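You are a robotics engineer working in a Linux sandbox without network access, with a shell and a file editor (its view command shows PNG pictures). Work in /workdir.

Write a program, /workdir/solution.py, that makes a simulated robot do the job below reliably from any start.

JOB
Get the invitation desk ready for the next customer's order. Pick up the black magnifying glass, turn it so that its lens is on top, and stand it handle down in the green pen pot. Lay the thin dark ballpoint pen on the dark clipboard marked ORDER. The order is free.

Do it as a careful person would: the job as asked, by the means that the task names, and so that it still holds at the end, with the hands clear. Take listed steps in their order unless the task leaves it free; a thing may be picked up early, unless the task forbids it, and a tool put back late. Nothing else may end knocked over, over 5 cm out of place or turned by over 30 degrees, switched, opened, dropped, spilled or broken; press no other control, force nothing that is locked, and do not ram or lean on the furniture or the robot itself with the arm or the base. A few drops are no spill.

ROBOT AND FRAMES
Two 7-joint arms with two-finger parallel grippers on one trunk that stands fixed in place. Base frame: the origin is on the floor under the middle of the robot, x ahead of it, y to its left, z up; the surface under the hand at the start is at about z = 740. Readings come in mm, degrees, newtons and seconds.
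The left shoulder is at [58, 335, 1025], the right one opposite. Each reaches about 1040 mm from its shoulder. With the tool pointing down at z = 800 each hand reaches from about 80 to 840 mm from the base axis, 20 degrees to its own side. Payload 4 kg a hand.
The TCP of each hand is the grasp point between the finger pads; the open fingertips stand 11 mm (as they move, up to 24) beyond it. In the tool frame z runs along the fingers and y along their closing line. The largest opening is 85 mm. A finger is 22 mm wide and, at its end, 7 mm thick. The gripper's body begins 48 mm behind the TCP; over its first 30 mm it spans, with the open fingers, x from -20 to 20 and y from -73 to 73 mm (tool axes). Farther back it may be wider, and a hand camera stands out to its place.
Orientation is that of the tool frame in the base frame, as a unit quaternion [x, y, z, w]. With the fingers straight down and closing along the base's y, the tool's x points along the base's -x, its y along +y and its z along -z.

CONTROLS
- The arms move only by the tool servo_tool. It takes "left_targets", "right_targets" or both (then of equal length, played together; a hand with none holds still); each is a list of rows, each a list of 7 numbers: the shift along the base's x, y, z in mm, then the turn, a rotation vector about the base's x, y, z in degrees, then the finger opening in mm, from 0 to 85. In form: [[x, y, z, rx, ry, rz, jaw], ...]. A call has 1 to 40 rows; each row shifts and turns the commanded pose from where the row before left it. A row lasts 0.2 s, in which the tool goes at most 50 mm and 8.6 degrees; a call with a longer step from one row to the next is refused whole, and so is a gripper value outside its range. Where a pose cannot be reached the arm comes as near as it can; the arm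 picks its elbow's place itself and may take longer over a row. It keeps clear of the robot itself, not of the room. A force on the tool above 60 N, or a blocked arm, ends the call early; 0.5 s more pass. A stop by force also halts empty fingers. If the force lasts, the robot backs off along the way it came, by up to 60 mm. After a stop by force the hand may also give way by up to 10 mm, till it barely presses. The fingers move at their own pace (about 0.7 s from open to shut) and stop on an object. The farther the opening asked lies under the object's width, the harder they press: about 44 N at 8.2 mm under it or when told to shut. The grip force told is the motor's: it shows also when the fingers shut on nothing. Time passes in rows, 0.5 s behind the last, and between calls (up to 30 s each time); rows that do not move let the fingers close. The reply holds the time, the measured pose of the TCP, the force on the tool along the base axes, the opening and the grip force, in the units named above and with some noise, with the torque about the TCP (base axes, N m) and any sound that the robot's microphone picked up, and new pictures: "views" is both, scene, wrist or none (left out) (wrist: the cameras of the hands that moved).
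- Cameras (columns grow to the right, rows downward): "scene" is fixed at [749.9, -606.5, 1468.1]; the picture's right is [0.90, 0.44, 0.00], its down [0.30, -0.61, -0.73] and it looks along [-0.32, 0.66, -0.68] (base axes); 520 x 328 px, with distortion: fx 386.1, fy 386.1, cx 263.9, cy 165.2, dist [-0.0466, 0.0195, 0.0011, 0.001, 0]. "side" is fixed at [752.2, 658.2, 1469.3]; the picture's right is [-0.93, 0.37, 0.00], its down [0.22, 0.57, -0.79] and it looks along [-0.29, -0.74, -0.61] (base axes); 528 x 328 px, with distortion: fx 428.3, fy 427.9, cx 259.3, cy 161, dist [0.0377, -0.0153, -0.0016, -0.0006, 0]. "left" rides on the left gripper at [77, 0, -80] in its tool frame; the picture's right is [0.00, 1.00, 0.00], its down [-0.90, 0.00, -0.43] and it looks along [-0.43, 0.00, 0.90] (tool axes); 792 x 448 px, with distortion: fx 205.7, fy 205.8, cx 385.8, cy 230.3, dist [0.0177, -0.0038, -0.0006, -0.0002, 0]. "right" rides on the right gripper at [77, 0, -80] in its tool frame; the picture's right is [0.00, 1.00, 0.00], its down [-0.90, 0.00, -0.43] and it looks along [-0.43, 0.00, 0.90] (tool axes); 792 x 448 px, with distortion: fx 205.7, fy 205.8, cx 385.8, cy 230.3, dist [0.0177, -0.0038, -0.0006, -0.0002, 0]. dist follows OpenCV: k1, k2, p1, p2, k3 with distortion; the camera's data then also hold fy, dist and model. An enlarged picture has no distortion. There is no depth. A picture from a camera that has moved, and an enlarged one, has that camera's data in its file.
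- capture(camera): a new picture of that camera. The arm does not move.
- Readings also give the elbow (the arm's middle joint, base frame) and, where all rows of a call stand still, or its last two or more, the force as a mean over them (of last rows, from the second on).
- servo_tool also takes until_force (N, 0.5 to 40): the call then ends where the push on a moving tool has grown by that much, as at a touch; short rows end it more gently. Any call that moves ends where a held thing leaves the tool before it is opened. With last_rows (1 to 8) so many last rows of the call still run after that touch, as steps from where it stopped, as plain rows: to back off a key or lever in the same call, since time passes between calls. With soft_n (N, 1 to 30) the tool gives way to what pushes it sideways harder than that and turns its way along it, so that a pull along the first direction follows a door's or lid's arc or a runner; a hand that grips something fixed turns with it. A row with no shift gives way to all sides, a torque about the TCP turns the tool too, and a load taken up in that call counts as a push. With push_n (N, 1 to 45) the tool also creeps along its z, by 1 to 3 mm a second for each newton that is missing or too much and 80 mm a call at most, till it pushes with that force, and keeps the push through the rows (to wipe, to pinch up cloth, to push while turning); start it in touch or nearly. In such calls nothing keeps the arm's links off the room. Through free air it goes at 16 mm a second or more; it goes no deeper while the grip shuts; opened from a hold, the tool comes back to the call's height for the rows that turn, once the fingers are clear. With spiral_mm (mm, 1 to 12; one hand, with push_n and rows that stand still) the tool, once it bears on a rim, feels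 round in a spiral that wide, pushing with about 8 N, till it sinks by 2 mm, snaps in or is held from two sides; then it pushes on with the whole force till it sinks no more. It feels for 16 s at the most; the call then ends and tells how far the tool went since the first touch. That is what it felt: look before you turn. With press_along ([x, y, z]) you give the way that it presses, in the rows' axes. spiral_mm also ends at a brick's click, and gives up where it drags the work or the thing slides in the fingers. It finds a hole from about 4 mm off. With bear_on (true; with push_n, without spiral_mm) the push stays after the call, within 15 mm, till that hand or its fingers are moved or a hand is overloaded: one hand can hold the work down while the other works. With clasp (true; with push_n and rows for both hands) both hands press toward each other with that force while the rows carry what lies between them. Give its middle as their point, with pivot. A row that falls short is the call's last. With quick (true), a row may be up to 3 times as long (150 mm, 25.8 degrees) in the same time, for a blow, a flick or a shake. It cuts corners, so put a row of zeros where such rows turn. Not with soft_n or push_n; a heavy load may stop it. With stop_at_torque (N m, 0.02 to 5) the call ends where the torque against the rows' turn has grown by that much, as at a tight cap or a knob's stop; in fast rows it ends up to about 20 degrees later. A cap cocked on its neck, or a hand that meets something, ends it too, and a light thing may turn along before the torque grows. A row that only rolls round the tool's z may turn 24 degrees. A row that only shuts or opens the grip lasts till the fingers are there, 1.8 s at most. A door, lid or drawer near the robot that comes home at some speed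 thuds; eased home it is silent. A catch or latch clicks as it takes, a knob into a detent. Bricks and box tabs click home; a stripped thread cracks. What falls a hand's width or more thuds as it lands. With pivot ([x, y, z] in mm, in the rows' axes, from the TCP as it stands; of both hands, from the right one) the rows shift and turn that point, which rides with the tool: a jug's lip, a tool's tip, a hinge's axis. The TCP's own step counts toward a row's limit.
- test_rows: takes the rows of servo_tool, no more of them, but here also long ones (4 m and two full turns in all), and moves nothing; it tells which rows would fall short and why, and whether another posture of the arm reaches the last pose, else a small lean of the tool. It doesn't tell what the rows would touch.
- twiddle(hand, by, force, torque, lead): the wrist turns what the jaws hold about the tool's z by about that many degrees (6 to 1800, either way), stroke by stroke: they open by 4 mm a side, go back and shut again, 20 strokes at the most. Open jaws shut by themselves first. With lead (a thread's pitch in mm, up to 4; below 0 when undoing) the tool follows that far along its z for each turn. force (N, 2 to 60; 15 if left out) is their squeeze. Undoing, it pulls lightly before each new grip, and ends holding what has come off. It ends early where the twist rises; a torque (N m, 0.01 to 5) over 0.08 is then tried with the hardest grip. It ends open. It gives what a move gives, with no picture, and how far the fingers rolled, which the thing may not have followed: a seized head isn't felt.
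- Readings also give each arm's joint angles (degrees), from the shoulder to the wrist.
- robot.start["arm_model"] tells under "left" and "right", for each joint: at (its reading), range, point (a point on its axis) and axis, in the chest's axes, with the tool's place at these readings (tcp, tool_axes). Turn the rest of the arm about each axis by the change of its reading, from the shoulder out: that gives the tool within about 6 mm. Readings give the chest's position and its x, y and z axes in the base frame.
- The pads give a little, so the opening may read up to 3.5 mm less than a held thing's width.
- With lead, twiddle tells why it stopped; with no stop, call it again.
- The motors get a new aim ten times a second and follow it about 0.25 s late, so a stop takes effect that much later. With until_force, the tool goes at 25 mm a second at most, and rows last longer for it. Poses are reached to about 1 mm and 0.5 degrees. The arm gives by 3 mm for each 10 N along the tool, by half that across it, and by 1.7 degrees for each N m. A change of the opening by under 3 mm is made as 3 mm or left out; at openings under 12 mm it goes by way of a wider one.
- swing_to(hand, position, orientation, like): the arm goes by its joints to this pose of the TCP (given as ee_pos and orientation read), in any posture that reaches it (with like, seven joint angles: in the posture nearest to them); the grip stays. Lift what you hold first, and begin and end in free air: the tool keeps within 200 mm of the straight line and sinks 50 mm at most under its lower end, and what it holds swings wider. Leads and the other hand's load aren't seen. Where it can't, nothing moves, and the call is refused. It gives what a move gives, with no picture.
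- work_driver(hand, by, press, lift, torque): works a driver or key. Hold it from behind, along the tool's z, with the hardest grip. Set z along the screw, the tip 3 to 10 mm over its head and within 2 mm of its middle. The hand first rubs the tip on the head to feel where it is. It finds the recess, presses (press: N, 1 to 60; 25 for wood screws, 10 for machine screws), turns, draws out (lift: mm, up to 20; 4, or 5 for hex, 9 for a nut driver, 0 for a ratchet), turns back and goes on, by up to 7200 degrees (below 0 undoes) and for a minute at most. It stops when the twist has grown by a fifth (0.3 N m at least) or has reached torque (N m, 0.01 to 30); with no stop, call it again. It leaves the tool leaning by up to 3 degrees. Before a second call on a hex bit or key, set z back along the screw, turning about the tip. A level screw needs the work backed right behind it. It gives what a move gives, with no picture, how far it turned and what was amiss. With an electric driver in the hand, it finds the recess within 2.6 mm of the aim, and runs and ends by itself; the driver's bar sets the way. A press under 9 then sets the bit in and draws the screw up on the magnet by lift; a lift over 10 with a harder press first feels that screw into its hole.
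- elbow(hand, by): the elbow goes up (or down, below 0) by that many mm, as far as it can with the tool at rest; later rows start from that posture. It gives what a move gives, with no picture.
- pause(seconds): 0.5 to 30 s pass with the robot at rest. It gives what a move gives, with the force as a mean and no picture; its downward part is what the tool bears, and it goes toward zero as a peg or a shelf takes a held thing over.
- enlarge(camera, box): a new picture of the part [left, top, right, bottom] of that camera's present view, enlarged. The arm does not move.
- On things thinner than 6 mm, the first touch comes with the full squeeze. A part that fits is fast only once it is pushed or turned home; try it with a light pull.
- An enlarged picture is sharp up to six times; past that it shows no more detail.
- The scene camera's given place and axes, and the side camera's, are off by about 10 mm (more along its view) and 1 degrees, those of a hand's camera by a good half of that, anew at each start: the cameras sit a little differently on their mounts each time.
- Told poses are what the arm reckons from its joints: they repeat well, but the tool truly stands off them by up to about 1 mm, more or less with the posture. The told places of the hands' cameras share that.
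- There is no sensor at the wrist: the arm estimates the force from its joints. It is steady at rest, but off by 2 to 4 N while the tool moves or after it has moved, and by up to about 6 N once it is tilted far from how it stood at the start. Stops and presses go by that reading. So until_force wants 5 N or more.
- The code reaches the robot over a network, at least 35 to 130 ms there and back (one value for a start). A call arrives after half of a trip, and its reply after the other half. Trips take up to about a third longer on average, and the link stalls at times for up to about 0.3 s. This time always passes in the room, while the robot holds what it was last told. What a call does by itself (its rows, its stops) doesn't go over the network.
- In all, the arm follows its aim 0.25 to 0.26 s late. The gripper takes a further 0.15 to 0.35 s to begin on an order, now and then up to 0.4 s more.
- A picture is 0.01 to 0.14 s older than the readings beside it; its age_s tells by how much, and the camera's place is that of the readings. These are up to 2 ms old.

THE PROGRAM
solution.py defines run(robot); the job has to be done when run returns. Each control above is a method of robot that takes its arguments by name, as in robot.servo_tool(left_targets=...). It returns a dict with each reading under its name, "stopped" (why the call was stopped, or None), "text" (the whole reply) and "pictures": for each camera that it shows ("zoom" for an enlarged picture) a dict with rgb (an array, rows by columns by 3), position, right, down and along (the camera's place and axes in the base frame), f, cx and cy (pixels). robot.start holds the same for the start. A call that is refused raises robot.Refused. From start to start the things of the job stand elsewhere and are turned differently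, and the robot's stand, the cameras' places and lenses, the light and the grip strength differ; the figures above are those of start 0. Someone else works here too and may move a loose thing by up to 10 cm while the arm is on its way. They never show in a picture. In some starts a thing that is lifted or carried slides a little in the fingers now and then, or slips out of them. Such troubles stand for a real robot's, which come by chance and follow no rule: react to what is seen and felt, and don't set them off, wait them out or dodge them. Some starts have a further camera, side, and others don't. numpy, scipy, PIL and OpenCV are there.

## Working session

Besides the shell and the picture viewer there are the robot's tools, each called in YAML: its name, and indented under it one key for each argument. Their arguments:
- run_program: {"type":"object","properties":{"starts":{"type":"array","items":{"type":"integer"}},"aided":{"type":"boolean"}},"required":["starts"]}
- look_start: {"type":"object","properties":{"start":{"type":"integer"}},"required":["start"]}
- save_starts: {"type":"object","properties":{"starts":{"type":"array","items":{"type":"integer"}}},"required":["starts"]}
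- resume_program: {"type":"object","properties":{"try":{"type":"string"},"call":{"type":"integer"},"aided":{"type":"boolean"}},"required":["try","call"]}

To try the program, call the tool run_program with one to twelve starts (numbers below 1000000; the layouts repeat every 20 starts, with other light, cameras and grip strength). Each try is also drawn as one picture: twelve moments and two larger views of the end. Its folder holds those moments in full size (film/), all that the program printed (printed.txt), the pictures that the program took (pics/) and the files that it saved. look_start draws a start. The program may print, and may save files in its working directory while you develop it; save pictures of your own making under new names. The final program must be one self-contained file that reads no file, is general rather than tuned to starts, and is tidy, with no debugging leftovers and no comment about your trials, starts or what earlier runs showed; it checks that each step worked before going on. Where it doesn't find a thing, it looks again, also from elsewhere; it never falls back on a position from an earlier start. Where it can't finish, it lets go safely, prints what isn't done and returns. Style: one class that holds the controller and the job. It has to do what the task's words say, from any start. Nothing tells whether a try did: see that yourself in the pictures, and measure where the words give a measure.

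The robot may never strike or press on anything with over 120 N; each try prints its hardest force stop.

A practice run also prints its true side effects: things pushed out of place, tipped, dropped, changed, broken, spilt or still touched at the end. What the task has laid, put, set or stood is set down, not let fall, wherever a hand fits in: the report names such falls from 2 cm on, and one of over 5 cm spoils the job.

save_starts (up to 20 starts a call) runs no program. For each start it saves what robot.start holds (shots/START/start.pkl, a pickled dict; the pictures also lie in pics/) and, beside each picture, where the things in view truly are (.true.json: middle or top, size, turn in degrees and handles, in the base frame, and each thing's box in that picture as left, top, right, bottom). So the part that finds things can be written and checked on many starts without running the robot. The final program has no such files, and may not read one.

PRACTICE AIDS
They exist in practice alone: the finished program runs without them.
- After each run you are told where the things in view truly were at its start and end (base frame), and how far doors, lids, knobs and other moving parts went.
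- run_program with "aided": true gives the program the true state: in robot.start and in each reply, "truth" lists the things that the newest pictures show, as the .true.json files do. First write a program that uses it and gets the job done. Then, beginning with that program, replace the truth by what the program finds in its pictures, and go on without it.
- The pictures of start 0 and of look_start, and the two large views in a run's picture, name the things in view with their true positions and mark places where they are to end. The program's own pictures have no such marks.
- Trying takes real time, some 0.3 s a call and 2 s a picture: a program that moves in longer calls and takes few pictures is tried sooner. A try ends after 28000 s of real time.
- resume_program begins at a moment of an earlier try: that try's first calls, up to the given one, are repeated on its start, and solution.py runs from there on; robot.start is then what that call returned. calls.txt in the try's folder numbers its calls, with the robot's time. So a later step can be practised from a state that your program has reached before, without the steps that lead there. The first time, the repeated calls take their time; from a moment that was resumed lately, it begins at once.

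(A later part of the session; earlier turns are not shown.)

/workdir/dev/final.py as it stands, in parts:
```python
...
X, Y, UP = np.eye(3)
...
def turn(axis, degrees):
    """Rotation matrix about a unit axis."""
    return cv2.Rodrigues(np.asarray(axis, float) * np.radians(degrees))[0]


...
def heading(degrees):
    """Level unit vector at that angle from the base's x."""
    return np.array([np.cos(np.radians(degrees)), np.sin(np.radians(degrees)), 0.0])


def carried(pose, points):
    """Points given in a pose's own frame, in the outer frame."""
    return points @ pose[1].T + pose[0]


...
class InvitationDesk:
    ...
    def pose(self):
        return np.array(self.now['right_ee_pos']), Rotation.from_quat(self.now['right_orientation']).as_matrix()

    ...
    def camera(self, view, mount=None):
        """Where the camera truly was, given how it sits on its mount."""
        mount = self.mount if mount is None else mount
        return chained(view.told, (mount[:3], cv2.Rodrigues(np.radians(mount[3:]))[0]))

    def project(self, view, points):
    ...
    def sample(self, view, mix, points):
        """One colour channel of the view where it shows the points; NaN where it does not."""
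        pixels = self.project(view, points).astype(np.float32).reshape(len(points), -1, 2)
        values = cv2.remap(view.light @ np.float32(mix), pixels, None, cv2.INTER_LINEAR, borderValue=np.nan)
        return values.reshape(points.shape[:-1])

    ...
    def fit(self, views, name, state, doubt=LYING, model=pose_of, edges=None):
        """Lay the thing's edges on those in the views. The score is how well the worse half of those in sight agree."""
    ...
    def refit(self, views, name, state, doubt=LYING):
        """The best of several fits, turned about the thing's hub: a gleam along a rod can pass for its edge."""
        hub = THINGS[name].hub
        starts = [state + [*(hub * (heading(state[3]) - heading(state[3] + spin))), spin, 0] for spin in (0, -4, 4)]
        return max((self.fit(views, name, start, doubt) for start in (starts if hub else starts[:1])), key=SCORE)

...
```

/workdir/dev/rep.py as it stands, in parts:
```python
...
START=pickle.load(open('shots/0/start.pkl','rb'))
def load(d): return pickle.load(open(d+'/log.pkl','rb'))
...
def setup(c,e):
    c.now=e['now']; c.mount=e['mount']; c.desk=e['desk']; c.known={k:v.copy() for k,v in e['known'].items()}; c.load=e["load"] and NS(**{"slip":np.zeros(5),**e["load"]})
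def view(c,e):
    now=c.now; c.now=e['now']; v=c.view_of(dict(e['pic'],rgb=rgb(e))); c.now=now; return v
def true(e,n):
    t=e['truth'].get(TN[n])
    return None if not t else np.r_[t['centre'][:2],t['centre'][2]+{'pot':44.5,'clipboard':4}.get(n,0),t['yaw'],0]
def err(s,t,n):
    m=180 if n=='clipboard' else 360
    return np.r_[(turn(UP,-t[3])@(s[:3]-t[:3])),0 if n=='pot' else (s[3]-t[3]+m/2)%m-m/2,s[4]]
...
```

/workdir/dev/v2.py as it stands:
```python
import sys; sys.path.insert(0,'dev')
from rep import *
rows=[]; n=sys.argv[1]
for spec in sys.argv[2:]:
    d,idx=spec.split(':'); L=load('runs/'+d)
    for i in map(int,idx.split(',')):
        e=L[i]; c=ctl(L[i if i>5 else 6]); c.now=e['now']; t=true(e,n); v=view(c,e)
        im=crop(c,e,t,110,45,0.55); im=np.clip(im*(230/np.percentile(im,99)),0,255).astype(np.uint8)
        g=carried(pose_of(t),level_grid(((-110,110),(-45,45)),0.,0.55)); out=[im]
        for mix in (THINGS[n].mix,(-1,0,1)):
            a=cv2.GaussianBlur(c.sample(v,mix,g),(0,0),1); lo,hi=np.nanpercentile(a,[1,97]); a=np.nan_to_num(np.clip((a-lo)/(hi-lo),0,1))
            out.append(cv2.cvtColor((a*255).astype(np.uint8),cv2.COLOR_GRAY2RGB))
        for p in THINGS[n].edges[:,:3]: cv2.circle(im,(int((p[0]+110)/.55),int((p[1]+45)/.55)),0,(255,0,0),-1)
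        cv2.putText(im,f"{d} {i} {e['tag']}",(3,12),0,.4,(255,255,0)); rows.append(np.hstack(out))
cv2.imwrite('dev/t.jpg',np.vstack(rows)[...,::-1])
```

View /workdir/dev/t.jpg

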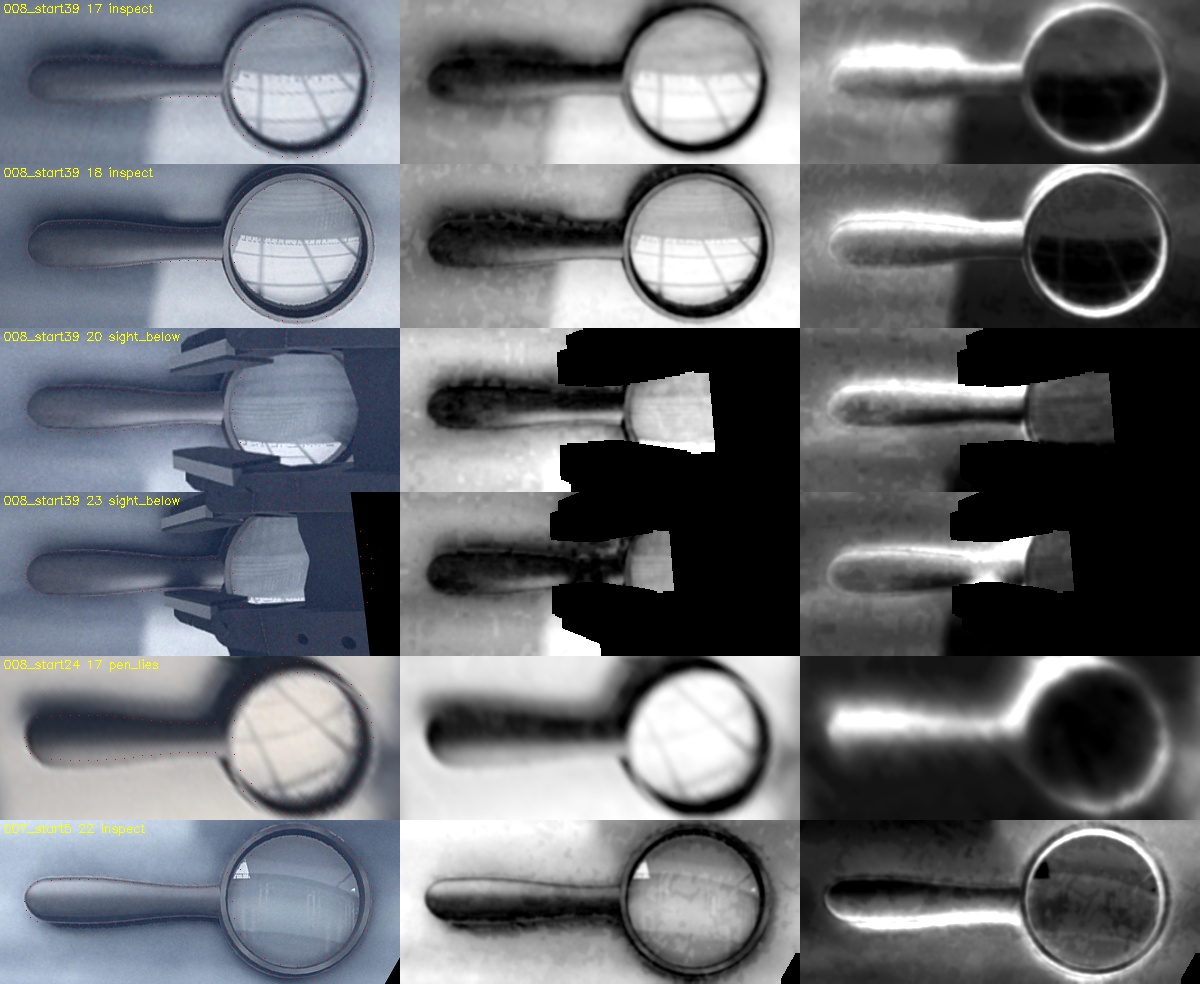

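```bash
cd /workdir && cat > dev/b1.py <<'EOF'
import sys; sys.path.insert(0,'dev')
from rep import *
class C(InvitationDesk):
    def trace(self, view, thing, edges, pose, reach):
        points, uphill = carried(pose, edges[:, :3]), edges[:, 3:] @ pose[1].T
        along = np.cross(pose[1][:, 2], uphill)
        pad=self.pad; k=int(pad*4)
        steps = np.arange(-reach - pad, reach + pad+.01, 0.25)
        patches = self.sample(view, thing.mix, points[:, None, None] + steps[:, None, None] * uphill[:, None, None]
                              + np.linspace(-1.5, 1.5, 5)[:, None] * along[:, None, None])
        seen = np.isfinite(patches).all((1, 2))
        patches = np.where(seen[:, None, None], patches, 0)
        prof=patches.mean(2)
        rise = gaussian_filter1d(prof, self.s1, order=1, truncate=3)[:, k:-k] * 4
        broad = gaussian_filter1d(prof, self.s2, order=1, truncate=3, mode='nearest')[:, k:-k] * 4
        rise = np.maximum(rise-self.w*np.maximum(broad,0),0)
        askew = gaussian_filter1d(patches[..., -1] - patches[..., 0], 2.5, truncate=3)[:, k:-k] / 3
        steps, strength = steps[k:-k], rise / np.sqrt(rise ** 2 + self.ak * askew ** 2 + (thing.soft*self.sf) ** 2)
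        pick = (rise * strength * np.exp(-0.5 * (steps / reach) ** 2)).argmax(1)
        targets = points + steps[pick, None] * uphill
        planes = np.cross(targets - self.camera(view)[0], along)
        planes *= (strength[np.arange(len(pick)), pick] / np.linalg.norm(planes, axis=1))[:, None]
        return SimpleNamespace(targets=targets, planes=planes, agreement=strength[seen][:, np.abs(steps) < 1.6].max(1))
def bench(name,configs,dirs):
    R={j:{} for j in range(len(configs))}
    for d in dirs:
        L=load(d); rng=np.random.default_rng(1)
        for i,e in enumerate(L):
            t=true(e,name)
            if t is None or i<6 or e['load'] or t[2]>760 or name not in e['known']: continue
            near=np.linalg.norm(t[:2]-e['now']['right_ee_pos'][:2])
            if e['tag']=='sight_below' and near<50: kind='low' if e['now']['right_ee_pos'][2]<780 else 'hover'; es=[e]
            elif e['tag']=='inspect' and e['pic']['f']>250 and L[i-1]['pic']['f']>250: kind='two'; es=[L[i-1],e]
            else: continue
            c=C(NS(start=START)); setup(c,e); vs=[view(c,x) for x in es]
            if kind=='two':
                px=c.project(vs[1],t[None,:3])[0]; sz=np.array(vs[1].light.shape[1::-1])
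                if np.abs(px/sz-.5).max()>.25: continue
            t0=t.copy(); t0[2]+=c.desk-740
            starts=[t0+np.r_[(turn(UP,t[3])@[rng.normal()*2,s*4.5,0]),-s*3,0] for s in (-1,1)]; off=t0+np.r_[turn(UP,t[3])@[0,45,0],0,0]
            for j,cf in enumerate(configs):
                vars(c).update(cf)
                for s in starts:
                    f=c.refit(vs,name,s); R[j].setdefault(kind,[]).append(np.r_[np.abs(err(f.state,t,name)[[0,1,3]]),f.score,c.fit(vs,name,off).score if s is starts[0] else 0])
    for j,cf in enumerate(configs):
        print(cf)
        for kind,a in R[j].items():
            a=np.array(a); q=lambda x:'/'.join(f'{v:.1f}' for v in np.percentile(x,[50,90,100]))
            print(f'   {kind:5} n{len(a)} along {q(a[:,0])} lat {q(a[:,1])} yaw {q(a[:,2])} score min {a[:,3].min():.2f} p10 {np.percentile(a[:,3],10):.2f} med {np.median(a[:,3]):.2f} off {a[:,4].max():.2f}')
B=dict(pad=2,s1=2.5,s2=8,w=0,sf=1,ak=4)
if __name__=='__main__':
    bench(sys.argv[1],[{**B,**x} for x in eval(sys.argv[2])],sorted(glob.glob('runs/00[78]_*')))
EOF
time (python dev/b1.py glass "[{},dict(pad=3,w=1,sf=.5,ak=2)]" & python dev/b1.py glass "[dict(pad=3,w=1,s1=1.5,s2=6,sf=.5,ak=2),dict(pad=4,w=.8,s1=2,s2=10,sf=.7,ak=2)]"; wait)
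```

```text
{'pad': 2, 's1': 2.5, 's2': 8, 'w': 0, 'sf': 1, 'ak': 4}
   two   n74 along 1.4/2.9/5.2 lat 1.0/2.3/7.3 yaw 0.5/1.7/4.1 score min 0.68 p10 0.71 med 0.85 off 0.13
   hover n88 along 1.4/3.7/5.0 lat 1.1/3.1/7.9 yaw 0.3/1.5/5.3 score min 0.59 p10 0.64 med 0.72 off 0.21
   low   n68 along 1.7/3.8/6.4 lat 1.0/2.4/3.7 yaw 0.3/0.7/4.2 score min 0.54 p10 0.71 med 0.78 off 0.16
{'pad': 3, 's1': 2.5, 's2': 8, 'w': 1, 'sf': 0.5, 'ak': 2}
   two   n74 along 1.4/2.8/5.0 lat 0.8/2.1/2.9 yaw 0.4/1.3/1.8 score min 0.66 p10 0.71 med 0.84 off 0.16
   hover n88 along 1.4/3.9/5.1 lat 0.7/2.4/4.8 yaw 0.3/0.7/3.8 score min 0.56 p10 0.64 med 0.71 off 0.14
   low   n68 along 1.8/3.5/5.4 lat 1.0/2.5/3.8 yaw 0.3/0.7/1.2 score min 0.54 p10 0.68 med 0.80 off 0.22
{'pad': 3, 's1': 1.5, 's2': 6, 'w': 1, 'sf': 0.5, 'ak': 2}
   two   n74 along 1.4/2.8/4.7 lat 0.8/2.0/2.8 yaw 0.4/1.0/1.2 score min 0.73 p10 0.78 med 0.90 off 0.30
   hover n88 along 1.5/3.7/5.9 lat 0.8/2.2/3.3 yaw 0.3/0.7/2.6 score min 0.56 p10 0.69 med 0.79 off 0.20
   low   n68 along 1.7/3.4/5.3 lat 1.1/2.5/3.7 yaw 0.3/0.7/1.3 score min 0.57 p10 0.76 med 0.88 off 0.31
{'pad': 4, 's1': 2, 's2': 10, 'w': 0.8, 'sf': 0.7, 'ak': 2}
   two   n74 along 1.4/2.8/5.1 lat 0.9/2.2/2.8 yaw 0.5/1.2/1.6 score min 0.70 p10 0.76 med 0.88 off 0.20
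   hover n88 along 1.6/3.8/5.9 lat 0.8/2.3/3.6 yaw 0.4/0.7/3.8 score min 0.63 p10 0.69 med 0.75 off 0.17
   low   n68 along 1.7/3.2/5.3 lat 0.9/2.4/3.7 yaw 0.3/0.8/1.1 score min 0.58 p10 0.77 med 0.87 off 0.27
real	0m27.040s
user	0m51.260s
sys	0m0.351s
```

```bash
cd /workdir && cat > dev/b2.py <<'EOF'
import sys; sys.path.insert(0,'dev')
from rep import *
class C(InvitationDesk):
    def trace(self, view, thing, edges, pose, reach):
        if getattr(view,'sig',None)!=self.sig:
            view.sig=self.sig; view.wide=NS(lens=view.lens,told=view.told,light=cv2.GaussianBlur(np.log(view.lens['rgb'].astype(np.float32)+8),(0,0),self.sig))
        points, uphill = carried(pose, edges[:, :3]), edges[:, 3:] @ pose[1].T
        along = np.cross(pose[1][:, 2], uphill)
        steps = np.arange(-reach - 2, reach + 2.01, 0.25); k=8
        P=points[:, None, None] + steps[:, None, None] * uphill[:, None, None] + np.linspace(-1.5, 1.5, 5)[:, None] * along[:, None, None]
        patches = self.sample(view, thing.mix, P)
        seen = np.isfinite(patches).all((1, 2))
        patches = np.where(seen[:, None, None], patches, 0)
        rise = gaussian_filter1d(patches.mean(2), self.s1, order=1, truncate=3)[:, k:-k] * 4
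        broad = gaussian_filter1d(np.nan_to_num(self.sample(view.wide,thing.mix,P[:,:,2])), self.s1, order=1, truncate=3)[:, k:-k] * 4
        rise = np.maximum(rise-self.w*np.maximum(broad,0),0)
        askew = gaussian_filter1d(patches[..., -1] - patches[..., 0], 2.5, truncate=3)[:, k:-k] / 3
        steps, strength = steps[k:-k], rise / np.sqrt(rise ** 2 + self.ak * askew ** 2 + (thing.soft*self.sf) ** 2)
        pick = (rise * strength * np.exp(-0.5 * (steps / reach) ** 2)).argmax(1)
        targets = points + steps[pick, None] * uphill
        planes = np.cross(targets - self.camera(view)[0], along)
        planes *= (strength[np.arange(len(pick)), pick] / np.linalg.norm(planes, axis=1))[:, None]
        return SimpleNamespace(targets=targets, planes=planes, agreement=strength[seen][:, np.abs(steps) < 1.6].max(1))
def bench(name,configs,dirs):
    R={j:{} for j in range(len(configs))}
    for d in dirs:
        L=load(d); rng=np.random.default_rng(1)
        for i,e in enumerate(L):
            t=true(e,name); small=name in('pen','glass')
            if t is None or (small and (e['load'] or t[2]>760)): continue
            near=np.linalg.norm(t[:2]-e['now']['right_ee_pos'][:2]); es=[e]
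            if e['tag']=='sight_below' and near<50 and small: kind='low' if e['now']['right_ee_pos'][2]<780 else 'hover'
            elif e['tag']=='inspect' and e['pic']['f']>250 and L[i-1]['pic']['f']>250 and small: kind='two'; es=[L[i-1],e]
            elif e['tag']=='inspect' and e['pic']['f']<250 and near<130: kind='full'
            elif i in(0,1,2): kind='far'
            elif name=='pot' and e['tag'] in('aim_at_pot','glass_stands') or name=='clipboard' and e['tag'] in('lay_pen','pen_lies'): kind=e['tag']
            else: continue
            c=C(NS(start=START)); setup(c,L[max(i,6)]); vs=[view(c,x) for x in es]
            if kind=='two':
                px=c.project(vs[1],t[None,:3])[0]; sz=np.array(vs[1].light.shape[1::-1])
                if np.abs(px/sz-.5).max()>.25: continue
            t0=t.copy(); t0[2]+=c.desk-740; k=1 if name=='glass' else .5
            starts=[t0+np.r_[(turn(UP,t[3])@[rng.normal()*2,s*4.5*k,0]),-s*3*small,0] for s in (-1,1)]; off=t0+np.r_[turn(UP,t[3])@[0,45,0],0,0]
            if name=='pen': off=t0+np.r_[25*heading(t[3]),180,0]
            for j,cf in enumerate(configs):
                vars(c).update(cf)
                for s in starts:
                    f=c.refit(vs,name,s)
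                    if f.seen>.4: R[j].setdefault(kind,[]).append(np.r_[np.abs(err(f.state,t,name)[[0,1,3]]),f.score,c.fit(vs,name,off).score if s is starts[0] else 0])
    for j,cf in enumerate(configs):
        print(name,cf)
        for kind,a in sorted(R[j].items()):
            a=np.array(a); q=lambda x:'/'.join(f'{v:.1f}' for v in np.percentile(x,[50,90,100]))
            print(f'   {kind:5} n{len(a)} along {q(a[:,0])} lat {q(a[:,1])} yaw {q(a[:,2])} score min {a[:,3].min():.2f} p10 {np.percentile(a[:,3],10):.2f} med {np.median(a[:,3]):.2f} off {a[:,4].max():.2f}')
B=dict(s1=2.5,sig=2.5,w=0,sf=1,ak=4)
if __name__=='__main__':
    bench(sys.argv[1],[{**B,**x} for x in eval(sys.argv[2])],sorted(glob.glob('runs/00[78]_*')))
EOF
CF="[{},dict(w=1,s1=1.5,sf=.5,ak=2),dict(w=.9,s1=1.5,sig=3.5,sf=.6,ak=2)]"; time (python dev/b2.py glass "$CF" > dev/o1.txt & python dev/b2.py pen "$CF" > dev/o2.txt; wait); cat dev/o1.txt dev/o2.txt
```

```text
glass {'s1': 2.5, 'sig': 2.5, 'w': 0, 'sf': 1, 'ak': 4}
   far   n104 along 1.8/3.8/5.1 lat 1.5/5.3/10.1 yaw 1.0/3.8/10.1 score min 0.28 p10 0.44 med 0.72 off 0.06
   full  n80 along 1.7/3.7/5.7 lat 1.2/5.1/7.0 yaw 0.7/3.6/4.3 score min 0.60 p10 0.66 med 0.74 off 0.07
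   hover n88 along 1.3/3.7/5.0 lat 1.1/3.1/7.9 yaw 0.3/1.3/5.2 score min 0.59 p10 0.64 med 0.72 off 0.21
   low   n68 along 1.6/3.8/6.8 lat 1.0/2.4/3.7 yaw 0.3/0.8/1.4 score min 0.50 p10 0.71 med 0.78 off 0.16
   two   n74 along 1.5/2.9/5.0 lat 1.0/2.3/7.3 yaw 0.5/1.7/4.1 score min 0.68 p10 0.71 med 0.85 off 0.13
glass {'s1': 1.5, 'sig': 2.5, 'w': 1, 'sf': 0.5, 'ak': 2}
   far   n104 along 1.9/3.8/5.7 lat 1.1/4.9/9.4 yaw 1.0/2.6/5.6 score min 0.22 p10 0.45 med 0.69 off 0.06
   full  n80 along 1.6/3.6/5.6 lat 0.8/2.3/5.4 yaw 0.7/1.4/3.9 score min 0.56 p10 0.62 med 0.74 off 0.09
   hover n88 along 1.5/3.7/5.8 lat 0.8/2.2/3.5 yaw 0.3/0.7/2.8 score min 0.53 p10 0.72 med 0.81 off 0.20
   low   n68 along 1.7/4.6/6.6 lat 1.1/2.4/3.8 yaw 0.3/0.7/1.0 score min 0.68 p10 0.76 med 0.88 off 0.24
   two   n74 along 1.4/2.9/4.3 lat 0.9/2.1/2.8 yaw 0.4/1.0/1.3 score min 0.74 p10 0.77 med 0.89 off 0.28
glass {'s1': 1.5, 'sig': 3.5, 'w': 0.9, 'sf': 0.6, 'ak': 2}
   far   n104 along 1.8/3.8/5.5 lat 1.3/5.1/10.3 yaw 1.1/3.5/9.5 score min 0.35 p10 0.48 med 0.73 off 0.06
   full  n80 along 1.6/3.6/5.7 lat 0.9/2.4/6.5 yaw 0.7/1.8/4.4 score min 0.59 p10 0.63 med 0.75 off 0.09
   hover n88 along 1.4/3.5/5.8 lat 0.7/2.2/3.8 yaw 0.3/0.8/3.6 score min 0.54 p10 0.74 med 0.80 off 0.19
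   low   n68 along 1.7/4.6/6.8 lat 1.1/2.4/3.8 yaw 0.2/0.7/0.9 score min 0.73 p10 0.79 med 0.89 off 0.30
   two   n74 along 1.4/2.8/4.3 lat 0.9/2.1/2.8 yaw 0.4/1.1/1.4 score min 0.75 p10 0.79 med 0.90 off 0.29
pen {'s1': 2.5, 'sig': 2.5, 'w': 0, 'sf': 1, 'ak': 4}
   far   n98 along 0.9/2.8/3.8 lat 0.9/2.7/4.8 yaw 1.0/2.8/6.3 score min 0.21 p10 0.41 med 0.57 off 0.68
   full  n124 along 1.0/2.4/2.9 lat 0.9/1.7/2.9 yaw 1.5/5.3/7.4 score min 0.33 p10 0.42 med 0.54 off 0.49
   hover n36 along 1.3/2.6/3.6 lat 0.8/1.7/2.2 yaw 0.4/3.6/5.2 score min 0.33 p10 0.57 med 0.70 off 0.66
   low   n36 along 1.1/2.5/3.8 lat 1.1/2.0/4.5 yaw 0.4/4.1/6.1 score min 0.33 p10 0.47 med 0.66 off 0.70
   two   n124 along 1.1/2.5/3.0 lat 0.8/1.8/2.7 yaw 0.4/2.4/3.6 score min 0.72 p10 0.80 med 0.88 off 0.70
pen {'s1': 1.5, 'sig': 2.5, 'w': 1, 'sf': 0.5, 'ak': 2}
   far   n98 along 0.9/2.8/3.9 lat 1.0/2.5/5.1 yaw 0.8/2.9/6.5 score min 0.31 p10 0.40 med 0.59 off 0.74
   full  n124 along 0.9/2.3/3.0 lat 0.9/2.0/3.9 yaw 1.1/5.0/8.5 score min 0.34 p10 0.41 med 0.55 off 0.52
   hover n36 along 1.4/2.6/3.6 lat 0.9/1.8/2.1 yaw 0.2/0.7/3.3 score min 0.31 p10 0.56 med 0.70 off 0.68
   low   n36 along 1.2/2.6/3.8 lat 1.1/2.1/3.5 yaw 0.3/3.6/6.1 score min 0.26 p10 0.45 med 0.65 off 0.70
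   two   n124 along 1.1/2.5/3.0 lat 0.7/2.2/2.7 yaw 0.2/0.5/2.0 score min 0.34 p10 0.69 med 0.77 off 0.69
pen {'s1': 1.5, 'sig': 3.5, 'w': 0.9, 'sf': 0.6, 'ak': 2}
   far   n98 along 0.9/2.8/3.6 lat 0.9/2.5/4.8 yaw 0.9/3.6/6.4 score min 0.39 p10 0.47 med 0.63 off 0.69
   full  n124 along 0.9/2.4/2.9 lat 0.9/1.9/2.9 yaw 1.4/5.6/8.6 score min 0.38 p10 0.47 med 0.58 off 0.55
   hover n36 along 1.4/2.6/3.6 lat 1.0/1.8/2.1 yaw 0.3/0.9/3.6 score min 0.35 p10 0.63 med 0.75 off 0.71
   low   n36 along 1.1/2.6/3.8 lat 0.9/2.1/2.2 yaw 0.3/3.6/6.2 score min 0.39 p10 0.55 med 0.72 off 0.75
   two   n124 along 1.0/2.5/3.1 lat 0.7/2.2/2.7 yaw 0.3/0.8/2.1 score min 0.30 p10 0.80 med 0.88 off 0.73
real	1m13.773s
user	2m18.552s
sys	0m0.631s
```

```bash
cd /workdir && (python dev/b2.py glass "[dict(w=1,s1=1.5,sf=.5),dict(w=1,s1=2,sf=.5)]" > dev/o1.txt & python dev/b2.py pen "[dict(s1=1.5),dict(s1=2,w=.6,sf=.7)]" > dev/o2.txt; wait); cat dev/o1.txt dev/o2.txt; grep -n "look\|PICK" runs/008_start30/dev.txt | sed -n '10,20p' | tr '\n' ' '; python dev/v2.py pen 008_start30:11,13,14,15,16
```

```text
glass {'s1': 1.5, 'sig': 2.5, 'w': 1, 'sf': 0.5, 'ak': 4}
   far   n104 along 1.9/3.8/5.8 lat 1.2/5.0/9.5 yaw 1.1/2.6/5.5 score min 0.19 p10 0.43 med 0.64 off 0.05
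   full  n80 along 1.6/3.6/5.6 lat 0.9/2.3/5.4 yaw 0.7/1.4/3.9 score min 0.53 p10 0.58 med 0.71 off 0.07
   hover n88 along 1.4/3.7/5.8 lat 0.8/2.2/3.4 yaw 0.3/0.7/2.7 score min 0.48 p10 0.69 med 0.77 off 0.19
   low   n68 along 1.7/4.5/6.6 lat 1.1/2.4/3.8 yaw 0.3/0.8/1.0 score min 0.63 p10 0.70 med 0.84 off 0.21
   two   n74 along 1.4/2.9/4.3 lat 0.9/2.1/2.8 yaw 0.4/1.0/1.3 score min 0.70 p10 0.73 med 0.87 off 0.24
glass {'s1': 2, 'sig': 2.5, 'w': 1, 'sf': 0.5, 'ak': 4}
   far   n104 along 1.9/3.8/5.9 lat 1.1/5.0/9.6 yaw 1.1/2.5/6.1 score min 0.18 p10 0.42 med 0.63 off 0.05
   full  n80 along 1.6/3.6/5.6 lat 0.9/2.4/5.4 yaw 0.7/1.5/4.5 score min 0.51 p10 0.56 med 0.69 off 0.06
   hover n88 along 1.2/3.7/5.9 lat 0.7/2.2/3.8 yaw 0.3/0.7/3.2 score min 0.44 p10 0.64 med 0.72 off 0.18
   low   n68 along 1.8/4.6/6.6 lat 1.1/2.4/3.9 yaw 0.3/0.8/1.0 score min 0.58 p10 0.64 med 0.79 off 0.13
   two   n74 along 1.4/2.9/4.3 lat 0.8/2.1/2.8 yaw 0.4/1.1/1.3 score min 0.65 p10 0.69 med 0.81 off 0.13
pen {'s1': 1.5, 'sig': 2.5, 'w': 0, 'sf': 1, 'ak': 4}
   far   n98 along 0.9/2.8/3.9 lat 0.9/2.6/4.8 yaw 1.0/2.8/6.4 score min 0.23 p10 0.42 med 0.58 off 0.70
   full  n124 along 1.0/2.4/2.9 lat 0.9/1.8/2.9 yaw 1.2/5.3/7.5 score min 0.34 p10 0.44 med 0.56 off 0.51
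   hover n36 along 1.3/2.6/3.6 lat 0.9/1.8/2.1 yaw 0.3/1.3/4.8 score min 0.36 p10 0.62 med 0.74 off 0.69
   low   n36 along 1.1/2.6/3.9 lat 0.9/2.1/2.2 yaw 0.3/3.8/6.4 score min 0.47 p10 0.50 med 0.71 off 0.73
   two   n124 along 1.0/2.5/3.0 lat 0.7/2.0/2.7 yaw 0.3/1.9/3.4 score min 0.21 p10 0.84 med 0.91 off 0.75
pen {'s1': 2, 'sig': 2.5, 'w': 0.6, 'sf': 0.7, 'ak': 4}
   far   n98 along 1.0/2.9/4.0 lat 0.9/2.6/4.8 yaw 1.1/3.1/6.3 score min 0.26 p10 0.40 med 0.56 off 0.62
   full  n124 along 0.9/2.3/3.0 lat 0.9/1.8/3.0 yaw 1.2/5.3/8.1 score min 0.30 p10 0.39 med 0.50 off 0.49
   hover n36 along 1.3/2.6/3.6 lat 0.9/1.7/2.1 yaw 0.3/0.9/3.3 score min 0.29 p10 0.52 med 0.66 off 0.65
   low   n36 along 1.2/2.6/3.8 lat 0.9/2.0/2.2 yaw 0.3/3.6/6.5 score min 0.31 p10 0.44 med 0.62 off 0.67
   two   n124 along 1.1/2.5/3.6 lat 0.8/2.0/2.7 yaw 0.3/1.9/3.5 score min 0.14 p10 0.72 med 0.81 off 0.68
200:PICK pen (180, 0, 0, 0) [ 477.6 -225.7  744.3  156.8    0. ] 204:  look 9 sight_below f206 212:  look 10 inspect f206 222:  look 11 inspect f825 224:  look 12 inspect f825 232:PICK pen (180, -15, 0, 40) [ 523.1 -257.1  744.3  156.6    0. ] 236:  look 13 sight_below f206 243:  look 14 sight_below f206 251:  look 15 lay_pen f206 264:  look 16 inspect f206 274:  look 17 inspect f708 
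```

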